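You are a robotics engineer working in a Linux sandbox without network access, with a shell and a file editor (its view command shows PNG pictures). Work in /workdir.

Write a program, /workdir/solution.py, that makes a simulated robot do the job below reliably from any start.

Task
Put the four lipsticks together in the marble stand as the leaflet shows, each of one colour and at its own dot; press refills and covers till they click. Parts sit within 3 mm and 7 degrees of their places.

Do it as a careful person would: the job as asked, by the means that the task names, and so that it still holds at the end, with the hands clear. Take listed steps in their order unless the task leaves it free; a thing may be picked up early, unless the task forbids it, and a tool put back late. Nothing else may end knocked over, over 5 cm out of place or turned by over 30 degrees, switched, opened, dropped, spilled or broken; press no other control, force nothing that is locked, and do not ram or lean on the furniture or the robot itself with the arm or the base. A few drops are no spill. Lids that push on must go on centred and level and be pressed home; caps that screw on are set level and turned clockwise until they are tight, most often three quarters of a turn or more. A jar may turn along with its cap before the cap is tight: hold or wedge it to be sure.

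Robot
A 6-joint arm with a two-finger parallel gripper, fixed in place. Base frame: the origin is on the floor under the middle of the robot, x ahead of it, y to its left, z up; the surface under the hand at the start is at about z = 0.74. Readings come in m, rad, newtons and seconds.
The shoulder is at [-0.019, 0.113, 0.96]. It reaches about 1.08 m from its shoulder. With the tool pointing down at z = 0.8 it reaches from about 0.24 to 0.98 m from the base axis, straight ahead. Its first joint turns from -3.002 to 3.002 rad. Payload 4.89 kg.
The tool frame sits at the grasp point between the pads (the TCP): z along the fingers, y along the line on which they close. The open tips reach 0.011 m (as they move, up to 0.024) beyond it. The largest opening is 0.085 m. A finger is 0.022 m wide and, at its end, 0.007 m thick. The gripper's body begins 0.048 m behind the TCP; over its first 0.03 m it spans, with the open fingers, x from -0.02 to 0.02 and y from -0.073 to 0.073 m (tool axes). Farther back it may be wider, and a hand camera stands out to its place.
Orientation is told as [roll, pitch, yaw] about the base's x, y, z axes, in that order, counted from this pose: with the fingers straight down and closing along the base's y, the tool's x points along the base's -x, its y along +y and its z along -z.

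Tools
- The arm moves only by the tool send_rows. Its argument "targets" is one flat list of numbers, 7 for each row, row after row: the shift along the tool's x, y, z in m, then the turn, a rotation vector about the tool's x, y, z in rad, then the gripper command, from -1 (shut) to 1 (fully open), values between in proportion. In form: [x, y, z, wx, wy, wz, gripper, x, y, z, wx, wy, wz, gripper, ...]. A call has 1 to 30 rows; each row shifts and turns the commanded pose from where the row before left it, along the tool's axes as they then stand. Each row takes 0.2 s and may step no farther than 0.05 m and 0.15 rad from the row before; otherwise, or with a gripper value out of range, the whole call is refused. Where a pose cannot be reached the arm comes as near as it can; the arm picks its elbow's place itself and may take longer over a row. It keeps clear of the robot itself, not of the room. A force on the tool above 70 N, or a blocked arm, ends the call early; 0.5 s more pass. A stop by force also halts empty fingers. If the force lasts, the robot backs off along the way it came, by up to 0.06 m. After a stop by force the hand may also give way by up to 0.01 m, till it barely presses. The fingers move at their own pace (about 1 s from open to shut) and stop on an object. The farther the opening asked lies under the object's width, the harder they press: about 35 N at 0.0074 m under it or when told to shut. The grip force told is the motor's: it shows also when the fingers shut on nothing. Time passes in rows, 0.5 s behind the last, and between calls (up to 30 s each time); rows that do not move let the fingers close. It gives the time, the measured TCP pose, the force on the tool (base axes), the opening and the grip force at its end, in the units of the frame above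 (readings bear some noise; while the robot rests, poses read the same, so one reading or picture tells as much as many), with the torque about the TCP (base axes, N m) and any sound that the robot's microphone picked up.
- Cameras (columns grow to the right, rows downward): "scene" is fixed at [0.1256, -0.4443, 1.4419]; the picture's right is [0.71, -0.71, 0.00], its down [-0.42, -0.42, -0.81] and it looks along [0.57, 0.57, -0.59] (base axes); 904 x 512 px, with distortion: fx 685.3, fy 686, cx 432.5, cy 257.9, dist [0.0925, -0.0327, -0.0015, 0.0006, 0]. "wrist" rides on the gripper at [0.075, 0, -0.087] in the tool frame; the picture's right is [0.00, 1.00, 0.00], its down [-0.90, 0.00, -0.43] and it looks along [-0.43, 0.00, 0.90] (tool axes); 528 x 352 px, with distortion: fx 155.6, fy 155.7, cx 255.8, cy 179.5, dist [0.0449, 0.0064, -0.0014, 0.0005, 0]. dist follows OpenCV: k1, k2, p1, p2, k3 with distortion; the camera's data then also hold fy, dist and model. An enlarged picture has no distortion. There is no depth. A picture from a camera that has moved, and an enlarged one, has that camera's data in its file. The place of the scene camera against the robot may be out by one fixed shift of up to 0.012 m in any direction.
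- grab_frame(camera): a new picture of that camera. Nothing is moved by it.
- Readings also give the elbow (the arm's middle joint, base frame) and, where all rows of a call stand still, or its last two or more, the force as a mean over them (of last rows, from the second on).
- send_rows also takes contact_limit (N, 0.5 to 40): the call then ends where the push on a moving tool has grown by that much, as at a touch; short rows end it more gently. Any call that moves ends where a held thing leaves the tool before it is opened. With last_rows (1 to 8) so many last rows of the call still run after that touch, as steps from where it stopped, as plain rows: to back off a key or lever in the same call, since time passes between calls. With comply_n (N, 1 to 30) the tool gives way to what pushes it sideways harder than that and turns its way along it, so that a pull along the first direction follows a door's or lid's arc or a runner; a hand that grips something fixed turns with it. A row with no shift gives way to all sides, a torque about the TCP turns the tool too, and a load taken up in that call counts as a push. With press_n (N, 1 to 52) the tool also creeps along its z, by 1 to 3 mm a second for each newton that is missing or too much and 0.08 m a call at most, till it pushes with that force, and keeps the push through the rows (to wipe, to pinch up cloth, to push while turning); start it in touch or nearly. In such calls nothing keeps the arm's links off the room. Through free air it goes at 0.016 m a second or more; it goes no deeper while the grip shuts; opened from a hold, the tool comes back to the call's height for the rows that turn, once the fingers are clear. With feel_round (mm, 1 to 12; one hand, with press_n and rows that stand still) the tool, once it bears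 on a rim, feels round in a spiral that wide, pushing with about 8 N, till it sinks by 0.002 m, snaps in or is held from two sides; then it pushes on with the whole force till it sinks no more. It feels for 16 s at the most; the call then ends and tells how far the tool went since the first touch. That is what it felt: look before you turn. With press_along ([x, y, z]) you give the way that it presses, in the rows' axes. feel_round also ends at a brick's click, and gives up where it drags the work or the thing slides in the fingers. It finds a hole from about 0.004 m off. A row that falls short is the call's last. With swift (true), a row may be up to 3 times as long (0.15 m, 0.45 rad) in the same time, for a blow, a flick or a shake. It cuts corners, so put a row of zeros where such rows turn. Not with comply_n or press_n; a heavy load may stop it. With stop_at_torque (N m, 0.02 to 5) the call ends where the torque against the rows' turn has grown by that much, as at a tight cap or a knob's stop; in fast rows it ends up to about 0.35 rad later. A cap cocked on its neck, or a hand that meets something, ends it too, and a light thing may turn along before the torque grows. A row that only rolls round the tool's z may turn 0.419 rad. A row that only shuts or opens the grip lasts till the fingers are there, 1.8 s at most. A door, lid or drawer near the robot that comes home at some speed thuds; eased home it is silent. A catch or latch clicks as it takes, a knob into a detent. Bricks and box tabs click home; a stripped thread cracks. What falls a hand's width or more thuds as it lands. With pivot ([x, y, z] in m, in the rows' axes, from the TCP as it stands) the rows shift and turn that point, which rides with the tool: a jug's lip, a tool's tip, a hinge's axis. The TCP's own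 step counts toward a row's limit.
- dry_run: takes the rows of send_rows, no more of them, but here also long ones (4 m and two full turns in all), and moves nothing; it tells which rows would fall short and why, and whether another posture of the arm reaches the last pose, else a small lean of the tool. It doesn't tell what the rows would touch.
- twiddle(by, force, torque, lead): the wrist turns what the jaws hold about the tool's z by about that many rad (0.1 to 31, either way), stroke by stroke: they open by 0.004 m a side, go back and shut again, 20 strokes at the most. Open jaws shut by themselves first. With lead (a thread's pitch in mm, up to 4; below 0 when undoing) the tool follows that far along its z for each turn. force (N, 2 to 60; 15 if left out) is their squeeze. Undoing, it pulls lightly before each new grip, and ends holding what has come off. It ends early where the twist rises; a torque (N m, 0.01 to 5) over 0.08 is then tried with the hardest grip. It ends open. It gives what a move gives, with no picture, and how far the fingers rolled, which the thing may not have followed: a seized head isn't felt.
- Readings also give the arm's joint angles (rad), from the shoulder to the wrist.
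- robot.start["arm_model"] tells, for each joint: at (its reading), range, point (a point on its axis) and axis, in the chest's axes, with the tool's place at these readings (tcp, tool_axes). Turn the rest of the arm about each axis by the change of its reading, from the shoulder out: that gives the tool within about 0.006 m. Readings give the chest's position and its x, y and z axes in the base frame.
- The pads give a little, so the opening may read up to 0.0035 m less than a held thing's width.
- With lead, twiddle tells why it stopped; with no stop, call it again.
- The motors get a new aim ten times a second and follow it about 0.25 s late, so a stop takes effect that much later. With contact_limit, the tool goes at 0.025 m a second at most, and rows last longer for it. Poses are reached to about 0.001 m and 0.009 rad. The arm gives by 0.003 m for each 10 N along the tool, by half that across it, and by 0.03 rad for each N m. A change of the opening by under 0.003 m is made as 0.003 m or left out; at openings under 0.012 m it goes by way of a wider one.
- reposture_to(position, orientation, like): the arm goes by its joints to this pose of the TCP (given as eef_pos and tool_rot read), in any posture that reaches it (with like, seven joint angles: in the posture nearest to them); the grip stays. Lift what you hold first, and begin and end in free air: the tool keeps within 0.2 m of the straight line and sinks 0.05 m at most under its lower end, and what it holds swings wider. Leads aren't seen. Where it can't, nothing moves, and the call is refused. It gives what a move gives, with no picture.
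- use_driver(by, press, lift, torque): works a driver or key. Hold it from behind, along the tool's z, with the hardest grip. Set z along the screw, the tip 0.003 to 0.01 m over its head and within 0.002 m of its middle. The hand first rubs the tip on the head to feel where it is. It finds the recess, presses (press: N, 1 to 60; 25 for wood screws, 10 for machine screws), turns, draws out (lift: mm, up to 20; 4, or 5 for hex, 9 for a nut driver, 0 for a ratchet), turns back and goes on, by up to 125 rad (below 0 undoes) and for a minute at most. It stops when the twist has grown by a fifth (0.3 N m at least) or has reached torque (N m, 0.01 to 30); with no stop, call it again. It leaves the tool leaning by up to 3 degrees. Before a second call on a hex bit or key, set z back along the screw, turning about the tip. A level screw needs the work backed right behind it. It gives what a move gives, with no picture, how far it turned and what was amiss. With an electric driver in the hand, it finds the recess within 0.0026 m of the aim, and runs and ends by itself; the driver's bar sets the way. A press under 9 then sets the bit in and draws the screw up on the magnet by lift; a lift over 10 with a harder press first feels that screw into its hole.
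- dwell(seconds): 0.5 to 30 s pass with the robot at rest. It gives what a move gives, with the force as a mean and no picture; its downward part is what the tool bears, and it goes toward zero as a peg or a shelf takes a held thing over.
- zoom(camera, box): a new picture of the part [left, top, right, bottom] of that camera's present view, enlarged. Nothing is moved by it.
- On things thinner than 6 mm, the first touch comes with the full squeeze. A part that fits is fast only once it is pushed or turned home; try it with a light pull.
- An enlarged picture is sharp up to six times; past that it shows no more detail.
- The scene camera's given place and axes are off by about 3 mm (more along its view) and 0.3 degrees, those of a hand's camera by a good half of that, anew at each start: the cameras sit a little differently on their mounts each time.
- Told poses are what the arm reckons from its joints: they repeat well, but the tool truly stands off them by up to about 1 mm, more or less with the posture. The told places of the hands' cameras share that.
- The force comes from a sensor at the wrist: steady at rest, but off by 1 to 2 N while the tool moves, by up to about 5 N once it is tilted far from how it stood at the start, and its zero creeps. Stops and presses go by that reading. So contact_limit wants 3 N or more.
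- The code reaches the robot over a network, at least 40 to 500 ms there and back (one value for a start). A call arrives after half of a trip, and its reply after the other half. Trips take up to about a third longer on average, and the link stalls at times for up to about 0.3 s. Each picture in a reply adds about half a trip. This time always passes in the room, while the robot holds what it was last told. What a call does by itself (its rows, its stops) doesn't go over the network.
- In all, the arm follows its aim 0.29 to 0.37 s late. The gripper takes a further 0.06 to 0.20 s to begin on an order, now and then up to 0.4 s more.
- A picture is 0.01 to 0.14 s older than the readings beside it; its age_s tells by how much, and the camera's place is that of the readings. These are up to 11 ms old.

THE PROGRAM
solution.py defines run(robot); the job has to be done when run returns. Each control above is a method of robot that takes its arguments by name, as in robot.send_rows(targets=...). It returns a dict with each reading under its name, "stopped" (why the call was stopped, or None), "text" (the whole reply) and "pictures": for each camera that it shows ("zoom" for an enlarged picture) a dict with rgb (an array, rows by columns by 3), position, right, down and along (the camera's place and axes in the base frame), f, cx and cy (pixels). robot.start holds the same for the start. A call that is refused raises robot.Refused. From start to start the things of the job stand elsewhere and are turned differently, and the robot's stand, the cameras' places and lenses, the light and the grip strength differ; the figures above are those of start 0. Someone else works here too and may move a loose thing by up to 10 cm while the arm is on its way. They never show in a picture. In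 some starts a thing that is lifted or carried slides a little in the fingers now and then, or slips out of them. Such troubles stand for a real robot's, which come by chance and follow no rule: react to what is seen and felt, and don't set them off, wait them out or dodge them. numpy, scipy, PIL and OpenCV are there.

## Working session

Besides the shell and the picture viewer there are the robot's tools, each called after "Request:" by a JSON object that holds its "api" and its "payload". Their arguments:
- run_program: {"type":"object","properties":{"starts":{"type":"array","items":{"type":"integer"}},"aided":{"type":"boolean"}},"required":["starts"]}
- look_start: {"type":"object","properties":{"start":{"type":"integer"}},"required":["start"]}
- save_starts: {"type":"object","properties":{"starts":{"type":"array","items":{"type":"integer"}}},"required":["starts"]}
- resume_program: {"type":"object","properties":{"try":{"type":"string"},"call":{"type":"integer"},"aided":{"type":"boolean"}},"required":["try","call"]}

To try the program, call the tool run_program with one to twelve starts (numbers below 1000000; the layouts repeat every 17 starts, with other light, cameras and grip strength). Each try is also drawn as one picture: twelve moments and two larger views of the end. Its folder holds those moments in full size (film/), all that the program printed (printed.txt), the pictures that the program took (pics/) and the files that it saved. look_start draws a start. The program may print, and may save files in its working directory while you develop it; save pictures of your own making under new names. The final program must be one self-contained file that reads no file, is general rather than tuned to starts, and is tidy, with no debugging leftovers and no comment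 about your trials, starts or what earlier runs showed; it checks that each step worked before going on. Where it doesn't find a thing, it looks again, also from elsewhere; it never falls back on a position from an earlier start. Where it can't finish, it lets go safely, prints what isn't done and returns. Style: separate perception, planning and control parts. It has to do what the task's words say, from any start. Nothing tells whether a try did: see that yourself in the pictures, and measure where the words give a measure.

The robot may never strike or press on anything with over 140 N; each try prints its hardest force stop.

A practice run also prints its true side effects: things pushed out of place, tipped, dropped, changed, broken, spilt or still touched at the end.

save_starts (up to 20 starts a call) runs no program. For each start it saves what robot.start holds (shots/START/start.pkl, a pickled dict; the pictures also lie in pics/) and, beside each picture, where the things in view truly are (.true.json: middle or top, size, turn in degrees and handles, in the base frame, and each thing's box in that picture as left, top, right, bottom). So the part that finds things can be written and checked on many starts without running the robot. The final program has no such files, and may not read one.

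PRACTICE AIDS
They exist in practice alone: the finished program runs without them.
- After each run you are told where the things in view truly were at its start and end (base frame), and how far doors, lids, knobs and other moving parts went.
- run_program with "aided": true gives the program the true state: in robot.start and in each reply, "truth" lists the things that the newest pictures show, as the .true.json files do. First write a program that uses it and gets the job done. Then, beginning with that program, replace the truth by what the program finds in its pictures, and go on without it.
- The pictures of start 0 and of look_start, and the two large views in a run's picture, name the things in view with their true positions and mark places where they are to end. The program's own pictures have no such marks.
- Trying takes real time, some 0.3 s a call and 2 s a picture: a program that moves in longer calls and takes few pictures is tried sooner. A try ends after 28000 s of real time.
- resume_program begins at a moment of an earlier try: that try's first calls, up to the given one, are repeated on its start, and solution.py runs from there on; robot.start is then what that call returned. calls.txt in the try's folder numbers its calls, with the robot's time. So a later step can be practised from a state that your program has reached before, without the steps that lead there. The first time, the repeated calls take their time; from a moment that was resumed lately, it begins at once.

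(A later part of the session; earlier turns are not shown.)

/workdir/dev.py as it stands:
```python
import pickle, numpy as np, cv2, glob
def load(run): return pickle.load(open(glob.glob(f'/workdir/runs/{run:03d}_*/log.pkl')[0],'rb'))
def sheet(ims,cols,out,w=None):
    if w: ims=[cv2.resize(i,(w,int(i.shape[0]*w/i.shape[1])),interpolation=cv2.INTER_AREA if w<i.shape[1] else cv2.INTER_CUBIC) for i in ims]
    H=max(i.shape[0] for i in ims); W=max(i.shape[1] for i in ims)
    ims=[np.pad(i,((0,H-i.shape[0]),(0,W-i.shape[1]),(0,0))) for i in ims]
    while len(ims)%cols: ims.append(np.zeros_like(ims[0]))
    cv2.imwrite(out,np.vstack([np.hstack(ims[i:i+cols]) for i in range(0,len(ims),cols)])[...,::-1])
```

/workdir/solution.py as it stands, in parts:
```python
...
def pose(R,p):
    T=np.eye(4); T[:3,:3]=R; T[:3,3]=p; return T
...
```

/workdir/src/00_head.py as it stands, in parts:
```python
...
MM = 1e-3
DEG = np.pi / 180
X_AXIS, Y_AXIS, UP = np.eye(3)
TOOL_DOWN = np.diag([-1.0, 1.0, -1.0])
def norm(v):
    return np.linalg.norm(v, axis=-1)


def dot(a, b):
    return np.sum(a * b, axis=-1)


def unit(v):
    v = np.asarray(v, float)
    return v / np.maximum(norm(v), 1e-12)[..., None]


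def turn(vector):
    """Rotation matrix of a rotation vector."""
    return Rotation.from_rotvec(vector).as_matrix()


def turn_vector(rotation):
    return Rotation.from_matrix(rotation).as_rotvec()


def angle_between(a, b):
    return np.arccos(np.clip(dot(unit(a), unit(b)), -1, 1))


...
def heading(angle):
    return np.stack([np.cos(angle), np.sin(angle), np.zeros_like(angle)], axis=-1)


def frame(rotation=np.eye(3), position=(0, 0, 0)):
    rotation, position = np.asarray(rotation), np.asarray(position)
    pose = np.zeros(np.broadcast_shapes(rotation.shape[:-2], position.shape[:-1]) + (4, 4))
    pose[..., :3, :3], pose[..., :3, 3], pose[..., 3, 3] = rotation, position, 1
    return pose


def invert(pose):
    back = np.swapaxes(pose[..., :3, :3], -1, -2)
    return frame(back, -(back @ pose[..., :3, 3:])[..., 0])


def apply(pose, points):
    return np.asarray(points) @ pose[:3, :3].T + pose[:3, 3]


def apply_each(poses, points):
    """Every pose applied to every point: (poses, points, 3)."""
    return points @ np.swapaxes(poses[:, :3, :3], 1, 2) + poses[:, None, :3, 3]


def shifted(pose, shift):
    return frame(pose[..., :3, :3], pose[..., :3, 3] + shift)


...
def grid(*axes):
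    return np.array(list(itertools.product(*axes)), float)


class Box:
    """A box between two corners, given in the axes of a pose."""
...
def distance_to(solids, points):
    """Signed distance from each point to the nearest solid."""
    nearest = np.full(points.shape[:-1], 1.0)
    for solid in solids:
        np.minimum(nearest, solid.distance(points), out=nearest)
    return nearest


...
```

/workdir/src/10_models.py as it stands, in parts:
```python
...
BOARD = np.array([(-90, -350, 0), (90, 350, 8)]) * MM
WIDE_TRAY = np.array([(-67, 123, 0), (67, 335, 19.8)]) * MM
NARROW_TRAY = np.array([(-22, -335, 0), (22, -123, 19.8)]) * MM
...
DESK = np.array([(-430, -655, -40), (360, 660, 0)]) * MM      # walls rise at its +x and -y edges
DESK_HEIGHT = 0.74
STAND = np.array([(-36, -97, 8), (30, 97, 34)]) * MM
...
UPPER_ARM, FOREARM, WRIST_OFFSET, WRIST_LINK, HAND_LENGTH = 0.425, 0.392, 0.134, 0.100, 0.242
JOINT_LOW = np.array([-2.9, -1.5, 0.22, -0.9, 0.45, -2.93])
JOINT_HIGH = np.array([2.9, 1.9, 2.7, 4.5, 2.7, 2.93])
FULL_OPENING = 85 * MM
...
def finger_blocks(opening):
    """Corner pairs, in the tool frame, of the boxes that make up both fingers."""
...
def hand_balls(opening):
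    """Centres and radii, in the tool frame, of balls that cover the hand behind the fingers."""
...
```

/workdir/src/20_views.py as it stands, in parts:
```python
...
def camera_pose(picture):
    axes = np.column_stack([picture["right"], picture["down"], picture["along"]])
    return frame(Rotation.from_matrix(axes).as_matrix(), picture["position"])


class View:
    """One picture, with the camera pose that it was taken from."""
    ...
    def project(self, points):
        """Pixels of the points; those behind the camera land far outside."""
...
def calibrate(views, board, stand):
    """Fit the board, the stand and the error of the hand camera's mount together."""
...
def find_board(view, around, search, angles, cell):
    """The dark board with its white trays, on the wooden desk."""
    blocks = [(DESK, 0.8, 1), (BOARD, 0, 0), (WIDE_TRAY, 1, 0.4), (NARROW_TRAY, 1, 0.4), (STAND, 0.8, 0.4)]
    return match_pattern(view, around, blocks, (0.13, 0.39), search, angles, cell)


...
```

```bash
cd /workdir; cat >> src/10_models.py <<'EOF'


def surface_points(low, high, step):
    """Points spread over the faces of a box."""
    counts = np.maximum(np.ceil((high - low) / step).astype(int) + 1, 2)
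    points = grid(*[np.linspace(a, b, n) for a, b, n in zip(low, high, counts)])
    return points[(np.isclose(points, low) | np.isclose(points, high)).any(axis=1)]


# The leaflet leans back from the middle of its lower edge; the basket stands round its middle.
LEAFLET_LEAN, LEAFLET_SHEET = 28 * DEG, np.array([(0, -210, 0), (4, 210, 300)]) * MM
LEAFLET_PLACE = np.array([157, 0, 0]) * MM
BASKET = np.array([(-160, -105, 0), (160, 105, 85)]) * MM
BASKET_LOAD = np.array([(-140, -75, 0), (140, 105, 140)]) * MM
BASKET_PLACE = np.array([0, 550, 0]) * MM


@dataclass
class Room:
    """What is known of the work place."""
    board: np.ndarray
    stand: np.ndarray
    leaflet: np.ndarray
    basket: np.ndarray
    parts: dict = field(default_factory=dict)

    @classmethod
    def around(cls, board):
        return cls(board, board.copy(), board @ frame(position=LEAFLET_PLACE), board @ frame(position=BASKET_PLACE))

    def furniture(self):
        (x0, y0, _), (x1, y1, _) = DESK
        sheet = self.leaflet @ frame(turn(Y_AXIS * LEAFLET_LEAN))
        return [Box(self.board, (x0, y0, -0.5), (x1, y1 + 1, 0)),
                Box(self.board, (x1, y0, 0), (x1 + 1, y1 + 1, 2)), Box(self.board, (x0 - 1, y0 - 1, 0), (x1, y0, 2)),
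                Box(self.board, *BOARD), Box(self.board, *WIDE_TRAY), Box(self.board, *NARROW_TRAY),
                Box(self.stand, *STAND), Box(sheet, LEAFLET_SHEET[0], LEAFLET_SHEET[1] + X_AXIS * 0.1),
                Box(self.basket, *BASKET), Box(self.basket, *BASKET_LOAD)]

    def solids(self, without=()):
        return self.furniture() + [solid for key, part in self.parts.items() if key not in without
                                   for solid in part.solids()]
EOF
cat > src/40_arm.py <<'EOF'


# ======================================================================== planning

class Kinematics:
    """Forward and inverse kinematics, for many poses at once."""

    def __init__(self, shoulder):
        self.shoulder = np.asarray(shoulder, float)

    def links(self, joints):
        """Elbow, first and second wrist points, and the tool's pose."""
        pan, lift, elbow, pitch, swing, spin = (q[..., None] for q in np.moveaxis(joints, -1, 0))
        out, side = heading(pan[..., 0]), heading(pan[..., 0] + np.pi / 2)
        knee = self.shoulder + UPPER_ARM * (np.sin(lift) * out + np.cos(lift) * UP)
        first = knee + FOREARM * (np.sin(lift + elbow) * out + np.cos(lift + elbow) * UP)
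        link = np.cos(pitch - lift - elbow) * out + np.sin(pitch - lift - elbow) * UP
        z = np.cos(swing) * side + np.sin(swing) * np.cross(side, link)
        x = -np.cos(spin) * link - np.sin(spin) * np.cross(z, link)
        second = first + WRIST_OFFSET * side
        tool = frame(np.stack([x, np.cross(z, x), z], axis=-1), second + WRIST_LINK * link + HAND_LENGTH * z)
        return knee, first, second, tool

    def forward(self, joints):
        return self.links(joints)[3]

    def inverse(self, poses):
        """Joint angles, and whether they reach the pose within their ranges."""
        x, z = poses[..., :3, 0], poses[..., :3, 2]
        wrist = poses[..., :3, 3] - HAND_LENGTH * z - self.shoulder
        radius = np.maximum(norm(wrist[..., :2]), WRIST_OFFSET)
        pan = np.arctan2(wrist[..., 1], wrist[..., 0]) - np.arcsin(WRIST_OFFSET / radius)
        out, side = heading(pan), heading(pan + np.pi / 2)
        link = unit(np.cross(z, side))
        far, high = dot(wrist - WRIST_LINK * link, out), (wrist - WRIST_LINK * link)[..., 2]
        bend = (far ** 2 + high ** 2 - UPPER_ARM ** 2 - FOREARM ** 2) / (2 * UPPER_ARM * FOREARM)
        elbow = np.arccos(np.clip(bend, -1, 1))
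        lift = np.arctan2(far, high) - np.arctan2(FOREARM * np.sin(elbow), UPPER_ARM + FOREARM * np.cos(elbow))
        joints = np.stack([pan, lift, elbow, np.arctan2(link[..., 2], dot(link, out)) + lift + elbow,
                           np.arccos(np.clip(dot(z, side), -1, 1)),
                           np.arctan2(-dot(x, np.cross(z, link)), -dot(x, link))], axis=-1)
        return joints, np.all((joints > JOINT_LOW) & (joints < JOINT_HIGH), axis=-1) & (radius > 0.25)

    def clearance(self, poses, opening, solids):
        """Room round the arm and the hand behind its fingers, at each pose; negative where out of reach."""
        joints, reached = self.inverse(poses)
        knee, first, second, _ = self.links(joints)
        centres, radii = hand_balls(opening)
        hand = apply_each(poses, centres)
        link = unit(poses[:, :3, 3] - HAND_LENGTH * poses[:, :3, 2] - second)
        forearm = np.stack([knee + (first - knee) * k for k in np.linspace(0, 1.02, 9)], axis=1)
        wrist = np.stack([first + (second - first) * k for k in (-0.2, 0.5, 1)]
                         + [second + link * k for k in (-0.03, 0.05)], axis=1)
        room = np.minimum((distance_to(solids, hand) - radii).min(axis=1),
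                          distance_to(solids, np.hstack([forearm, wrist])).min(axis=1) - 0.065)
        own = (norm(hand[:, :, None] - forearm[:, None]).min(axis=2) - radii - 0.055).min(axis=1)
        return np.where(reached, np.minimum(room, own), -1.0)


def finger_points(opening, step=5 * MM):
    return np.vstack([surface_points(low, high, step) for low, high in finger_blocks(opening)])


def stepped(curve, stride=0.045):
    """Poses along curve(0..1), close enough together to be rows."""
    count = 1
    while True:
        poses = curve(np.linspace(0, 1, count + 1))
        steps = invert(poses[:-1]) @ poses[1:]
        excess = max(norm(steps[:, :3, 3]).max() / stride, norm(turn_vector(steps[:, :3, :3])).max() / 0.14)
        if excess <= 1 or count > 300:
            return poses[1:]
        count = max(count + 1, int(count * excess))


def straight(start, goal, stride=0.045):
    spin, shift = turn_vector(start[:3, :3].T @ goal[:3, :3]), goal[:3, 3] - start[:3, 3]
    return stepped(lambda t: frame(start[:3, :3] @ turn(t[:, None] * spin), start[:3, 3] + t[:, None] * shift), stride)


def plan_route(arm, start, goal, opening, solids, load=np.zeros((0, 3))):
    """A clear path between two poses in free air, or None.  `load` are points of a held part."""
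    points = np.vstack([finger_points(opening, 12 * MM), load])

    def room_along(path):
        return np.minimum(arm.clearance(path, opening, solids), distance_to(solids, apply_each(path, points)).min(axis=1))

    def swing(a, b, stride):
        first, last = arm.inverse(a)[0], arm.inverse(b)[0]
        return stepped(lambda t: arm.forward(first + t[:, None] * (last - first)), stride)

    def raised(pose, rise, draw):
        inward = unit((arm.shoulder - pose[:3, 3]) * (1, 1, 0))
        return shifted(pose, UP * rise + inward * draw)

    ends = room_along(np.array([start, goal]))
    detours = [(0, 0), (0.03, 0), (0.03, 0.04), (0.07, 0.02), (0.06, 0.10), (0.13, 0.05), (0.12, 0.18), (0.22, 0.15)]
    for margin in (20 * MM, 8 * MM):
        for leave, arrive in sorted(itertools.product(detours, detours), key=np.sum):
            stops = [start, raised(start, *leave), raised(goal, *arrive), goal]
            if not arm.inverse(np.array(stops[1:]))[1].all():
                continue
            fine = np.vstack([swing(a, b, 0.02) for a, b in zip(stops, stops[1:])])
            needed = np.minimum(margin, np.minimum(ends[0] - MM + 0.2 * norm(fine[:, :3, 3] - start[:3, 3]),
                                                   ends[1] - MM + 0.2 * norm(fine[:, :3, 3] - goal[:3, 3])))
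            if np.all(room_along(fine) >= needed):
                return np.vstack([swing(a, b, 0.045) for a, b in zip(stops, stops[1:]) if a is not b])
    return None


def tool_axes(yaw, pitch=0.0, roll=0.0):
    """Fingers down, the camera behind them; a positive pitch swings the fingers forward."""
    yaw, pitch, roll = np.broadcast_arrays(yaw, pitch, roll)
    angles = np.stack([yaw, -pitch, roll], axis=-1)
    return Rotation.from_euler("ZYX", angles).as_matrix() @ TOOL_DOWN


def plan_viewpoint(arm, camera, start, target, direction, distance, solids, axes=None):
    """A tool pose from which the hand camera sees `target` from about `direction`, past the fingers."""
    bearing = np.arctan2(*(target - arm.shoulder)[1::-1])
    yaw, pitch, roll = grid(np.arange(-90, 91, 15), np.arange(-20, 51, 10), (-20, 0, 20)).T * DEG
    rotations = tool_axes(bearing + yaw, pitch, roll)
    sights = unit(unit(direction) + grid(*[np.linspace(-0.9, 0.9, 13)] * 2, [0]))
    local = np.einsum("sj,rjk->rsk", sights, rotations @ camera[:3, :3])
    above, aside = np.arctan2(-local[..., 1], local[..., 2]), np.arctan2(local[..., 0], local[..., 2])
    rotation, sight = np.nonzero((above > 8 * DEG) & (above < 30 * DEG) & (np.abs(aside) < 22 * DEG))
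    poses = frame(rotations[rotation], target - distance * sights[sight] - rotations[rotation] @ camera[:3, 3])
    joints, reached = arm.inverse(poses)
    cost = (4 * angle_between(sights[sight], direction) + np.abs(above[rotation, sight] - 20 * DEG)
            + 0.5 * np.abs(aside[rotation, sight]) + 0.5 * np.abs(roll[rotation]))
    if axes is None:
        cost += 0.3 * np.abs(yaw[rotation]) + 0.1 * norm(joints - arm.inverse(start)[0])
    else:
        cost += 2 * norm(turn_vector(axes.T @ rotations))[rotation]
    order = [k for k in np.argsort(cost) if reached[k] and joints[k, 2] > 0.4]
    tips = finger_points(FULL_OPENING, 20 * MM)
    for first in range(0, len(order), 100):
        batch = poses[order[first:first + 100]]
        room = np.minimum(arm.clearance(batch, FULL_OPENING, solids), distance_to(solids, apply_each(batch, tips)).min(axis=1))
        if (room > 25 * MM).any():
            return batch[np.argmax(room > 25 * MM)]
    return None
EOF
cat > src/60_hand.py <<'EOF'


# ========================================================================= control

class Setback(Exception):
    """A step did not go as planned; the task looks again and has another go."""


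class Hand:
    """Moves the tool, works the fingers and takes pictures."""

    def __init__(self, robot):
        self.robot = robot
        self.arm = Kinematics(np.add(robot.start["chest position"], robot.start["arm_model"]["point"][0]))
        self.note(robot.start)
        self.aim = self.opening
        self.told_camera = invert(self.pose) @ camera_pose(robot.start["pictures"]["wrist"])
        self.mount = np.eye(4)

    @property
    def camera(self):
        """The hand camera's pose in the tool frame."""
        return self.told_camera @ self.mount

    def note(self, reply):
        self.reply = reply
        self.pose = frame(Rotation.from_euler("xyz", reply["tool_rot"]).as_matrix() @ TOOL_DOWN, reply["eef_pos"])
        self.opening = reply["gripper_width"]
        self.force = np.array(reply.get("mean force", reply["wrist_force"]))

    def follow(self, path, settle=2, **options):
        """Send the poses as rows; returns why the arm stopped early, or None."""
        poses = np.array([self.pose, *path] + [path[-1]] * settle)
        steps = invert(poses[:-1]) @ poses[1:]
        command = np.full(len(steps), np.clip(2 * self.aim / FULL_OPENING - 1, -1, 1))
        rows = np.column_stack([steps[:, :3, 3], turn_vector(steps[:, :3, :3]), command])
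        for first in range(0, len(rows), 30):
            self.note(self.robot.send_rows(targets=rows[first:first + 30].ravel().tolist(), **options))
            if self.reply["stopped"]:
                return self.reply["stopped"]
        return None

    def move(self, goal, stride=0.045, **options):
        return self.follow(straight(self.pose, goal, stride), **options)

    def set_fingers(self, opening):
        self.aim = opening
        self.follow([self.pose], settle=0)

    def picture(self, points, camera="wrist"):
        """An enlarged picture that holds the points, or None if they are out of sight."""
        lens = View(self.robot.start["pictures"][camera])
        if camera == "wrist":
            lens.pose = self.pose @ self.camera
        pixels = np.clip(lens.project(points), 0, lens.size)
        low, high = pixels.min(axis=0), pixels.max(axis=0)
        if np.any(high - low < 1):
            return None
        half = lens.size / 2 * max(((high - low) / lens.size).max(), 1 / 6)
        middle = np.clip((low + high) / 2, half, lens.size - half)
        box = np.round(np.concatenate([middle - half, middle + half])).astype(int).tolist()
        picture = self.robot.zoom(camera=camera, box=box)["pictures"]["zoom"]
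        if camera != "wrist":
            return View(picture)
        self.pose = camera_pose(picture) @ invert(self.told_camera)
        return View(picture, self.mount, self.pose, self.opening)
EOF
cat > exp/e3.py <<'EOF'

import pickle,time
def run(robot):
    hand=Hand(robot); log={'start':robot.start,'views':[]}
    z=robot.zoom
    pics=[]
    def zoom(**k):
        r=z(**k); pics.append(r['pictures']['zoom']); return r
    class R:
        def __getattr__(s,n): return zoom if n=='zoom' else getattr(robot,n)
    hand.robot=R()
    def shoot(pts,tag):
        v=hand.picture(pts)
        if v is not None: log['views'].append(dict(pic=pics[-1],tool=hand.pose.copy(),opening=hand.opening,tag=tag))
        return v
    v=View(robot.start['pictures']['scene'])
    T,sc=find_board(v,frame(position=(0.2,0,DESK_HEIGHT)),0.85,np.arange(-180,180,5)*DEG,0.012)
    T,sc=find_board(v,T,0.03,np.arange(-5,5.1,1)*DEG,0.004)
    room=Room.around(T)
    def visit(x,d,dist,axes=None):
        t=time.time()
        B=room.board
        g=plan_viewpoint(hand.arm,hand.camera,hand.pose,apply(B,x),B[:3,:3]@unit(d),dist,room.solids(),None if axes is None else B[:3,:3]@axes)
        p=plan_route(hand.arm,hand.pose,g,hand.opening,room.solids()); t=time.time()-t
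        st=hand.follow(p)
        e=invert(g)@hand.pose
        print('visit',np.round(apply(invert(B),(g@hand.camera)[:3,3]),2),len(p),st,round(t,1),np.round(e[:3,3]*1e3,1),np.round(turn_vector(e[:3,:3])*1e3))
    def area(x,y,hx,hy): return apply(room.board,grid((x-hx,x+hx),(y-hy,y+hy),(0,0.03)))
    visit((-0.04,0,0),-UP,0.38)
    v=shoot(area(0,0,.15,.42),'wide')
    T,sc=find_board(v,room.board,0.04,np.arange(-4,4.1,.5)*DEG,0.003); room=Room.around(T); print('board',T[:3,3],sc)
    views=[]
    stand=area(0,0,.05,.16)
    views.append(shoot(stand,'cal'))
    for d,dist,axes in (((1.2,0,-1),.22,tool_axes(0,45*DEG)),((0,.4,-1),.22,tool_axes(70*DEG)),((0,-.4,-1),.22,tool_axes(-70*DEG))):
        visit((0,0,.034),d,dist,axes); views.append(shoot(stand,'cal'))
    room.board,room.stand,hand.mount,share=calibrate(views,room.board,room.board.copy())
    print('cal',room.board[:3,3],room.stand[:3,3],hand.mount[:3,3]*1e3,turn_vector(hand.mount[:3,:3])*1e3,share)
    for y in (-.36,-.12,.12,.36):
        visit((-0.04,y,0),-UP,0.36)
        for dy in (-.14,.14):
            for x in (-.14,.08): shoot(area(x,y+dy,.11,.14),'survey')
        if abs(y)<.2: shoot(area(.25,y,.2,.3),'leaflet')
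        if y>0: shoot(area(0,.55,.2,.15),'basket')
    log.update(board=room.board,stand=room.stand,mount=hand.mount,told=hand.told_camera)
    if 'truth' in robot.start:
        for t in robot.grab_frame(camera='wrist').get('truth',[]):
            if 'basket' in t['name'] or 'leaflet' in t['name']: print(t)
    for w in (0.05,0.021):
        hand.set_fingers(w); hand.follow([hand.pose])
        shoot(apply(hand.pose,grid((-.012,.012),(-w/2-.01,w/2+.01),(-.015,.025))),'pads')
    pickle.dump(log,open('log.pkl','wb'))
EOF
cat src/00_head.py src/10_models.py src/20_views.py src/40_arm.py src/60_hand.py exp/e3.py > solution.py
```

```text
(no output)
```

Request:
{"api": "run_program", "payload": {"starts": [2], "aided": true}}

```text
start 2: the program ran to its end; ended at 44 s after 40 calls; force stops 0; side effects: none; picture: runs/006_start2/film.png
truly, at the start (base frame, m): lipstick case middle [0.657, 0.404, 0.766], turned -151.0 degrees; lipstick case middle [0.695, 0.741, 0.758], turned -116.0 degrees; lipstick case middle [0.641, 0.516, 0.766], turned 63.0 degrees; lipstick case middle [0.622, 0.597, 0.758], turned 124.0 degrees; lipstick refill middle [0.548, 0.466, 0.749], turned -176.0 degrees; lipstick cover middle [0.662, 0.204, 0.759], turned -64.0 degrees; lipstick refill middle [0.798, 0.238, 0.757], turned -108.0 degrees; lipstick cover middle [0.63, 0.117, 0.757], turned -179.0 degrees; lipstick refill middle [0.872, 0.626, 0.749], turned -6.0 degrees; lipstick cover middle [0.811, -0.006, 0.75], turned -91.0 degrees; lipstick refill middle [0.837, 0.537, 0.748], turned 78.0 degrees; lipstick cover middle [0.567, 0.316, 0.751], turned -10.0 degrees; lipstick stand middle [0.722, 0.365, 0.761], turned -90.0 degrees; lipstick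 work board middle [0.725, 0.365, 0.75], turned -90.0 degrees
truly, at the end (base frame, m): lipstick case middle [0.657, 0.404, 0.766], turned -151.0 degrees; lipstick case middle [0.695, 0.741, 0.758], turned -116.0 degrees; lipstick case middle [0.641, 0.516, 0.766], turned 63.0 degrees; lipstick case middle [0.622, 0.597, 0.758], turned 124.0 degrees; lipstick refill middle [0.548, 0.466, 0.749], turned -176.0 degrees; lipstick cover middle [0.662, 0.204, 0.759], turned -64.0 degrees; lipstick refill middle [0.798, 0.238, 0.757], turned -108.0 degrees; lipstick cover middle [0.63, 0.117, 0.757], turned -179.0 degrees; lipstick refill middle [0.872, 0.626, 0.749], turned -6.0 degrees; lipstick cover middle [0.811, -0.006, 0.75], turned -91.0 degrees; lipstick refill middle [0.837, 0.537, 0.748], turned 78.0 degrees; lipstick cover middle [0.567, 0.316, 0.751], turned -10.0 degrees; pink pyjama shorts middle [0.721, 0.934, 0.781], its own corners (two of the hem, then the upper outer ends) [[0.677, 0.949, 0.745], [0.685, 0.838, 0.746], [0.798, 0.834, 0.745], [0.82, 0.963, 0.747]], the middle of its top edge [0.749, 0.868, 0.745], 17% lying open; washing basket middle [0.725, 0.914, 0.78], turned -90.0 degrees; lipstick work board middle [0.725, 0.365, 0.75], turned -90.0 degrees
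visit [-0.04  0.    0.38] 9 None 0.0 [-0.4  0.5 -0.2] [ 3. -3. -2.]
board [0.725 0.363 0.74 ] 0.6963183879852295
visit [-0.17  0.    0.17] 9 None 0.0 [ 0.8  0.5 -1. ] [-2.  1.  2.]
visit [ 0.   -0.08  0.24] 13 None 0.0 [ 0.4 -0.3 -0.4] [ 3. -1.  2.]
visit [0.   0.08 0.24] 19 None 0.0 [ 1.  -0.1 -0.9] [ 3.  6. -3.]
cal [0.72518797 0.36416385 0.73851821] [0.72525082 0.36411088 0.73851821] [ 1.23291042  1.02438849 -0.28479703] [-2.12475262  0.30993314  2.71468927] 0.9988694177501414
visit [-0.04 -0.36  0.36] 12 None 0.0 [ 0.9 -0.2  0.7] [ 2. -2. -0.]
visit [-0.04 -0.12  0.36] 9 None 0.0 [-0.5 -0.3 -0.4] [-2. -2.  0.]
visit [-0.04  0.12  0.36] 8 None 0.0 [ 0.9  0.6 -0.2] [-2.  3. -3.]
visit [-0.04  0.31  0.36] 19 None 0.0 [-0.4 -0.7  0. ] [-0.  0.  1.]
{'name': 'washing basket', 'centre': [0.725, 0.914, 0.78], 'size': [0.205, 0.32, 0.08], 'yaw': -90.0, 'tilt': 0, 'foot_top_z': [0.74, 0.82]}
```

```bash
cd /workdir; cat runs/006*/printed.txt | head -12; ./py -c "
from dev import *
L=load(6)['views']
sheet([p['pic']['rgb'] for p in L],5,'my/a.png',w=380)"
```

```text
visit [-0.04  0.    0.38] 9 None 0.0 [-0.4  0.5 -0.2] [ 3. -3. -2.]
board [0.725 0.363 0.74 ] 0.6963183879852295
visit [-0.17  0.    0.17] 9 None 0.0 [ 0.8  0.5 -1. ] [-2.  1.  2.]
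visit [ 0.   -0.08  0.24] 13 None 0.0 [ 0.4 -0.3 -0.4] [ 3. -1.  2.]
visit [0.   0.08 0.24] 19 None 0.0 [ 1.  -0.1 -0.9] [ 3.  6. -3.]
cal [0.72518797 0.36416385 0.73851821] [0.72525082 0.36411088 0.73851821] [ 1.23291042  1.02438849 -0.28479703] [-2.12475262  0.30993314  2.71468927] 0.9988694177501414
visit [-0.04 -0.36  0.36] 12 None 0.0 [ 0.9 -0.2  0.7] [ 2. -2. -0.]
visit [-0.04 -0.12  0.36] 9 None 0.0 [-0.5 -0.3 -0.4] [-2. -2.  0.]
visit [-0.04  0.12  0.36] 8 None 0.0 [ 0.9  0.6 -0.2] [-2.  3. -3.]
visit [-0.04  0.31  0.36] 19 None 0.0 [-0.4 -0.7  0. ] [-0.  0.  1.]
{'name': 'washing basket', 'centre': [0.725, 0.914, 0.78], 'size': [0.205, 0.32, 0.08], 'yaw': -90.0, 'tilt': 0, 'foot_top_z': [0.74, 0.82]}
```

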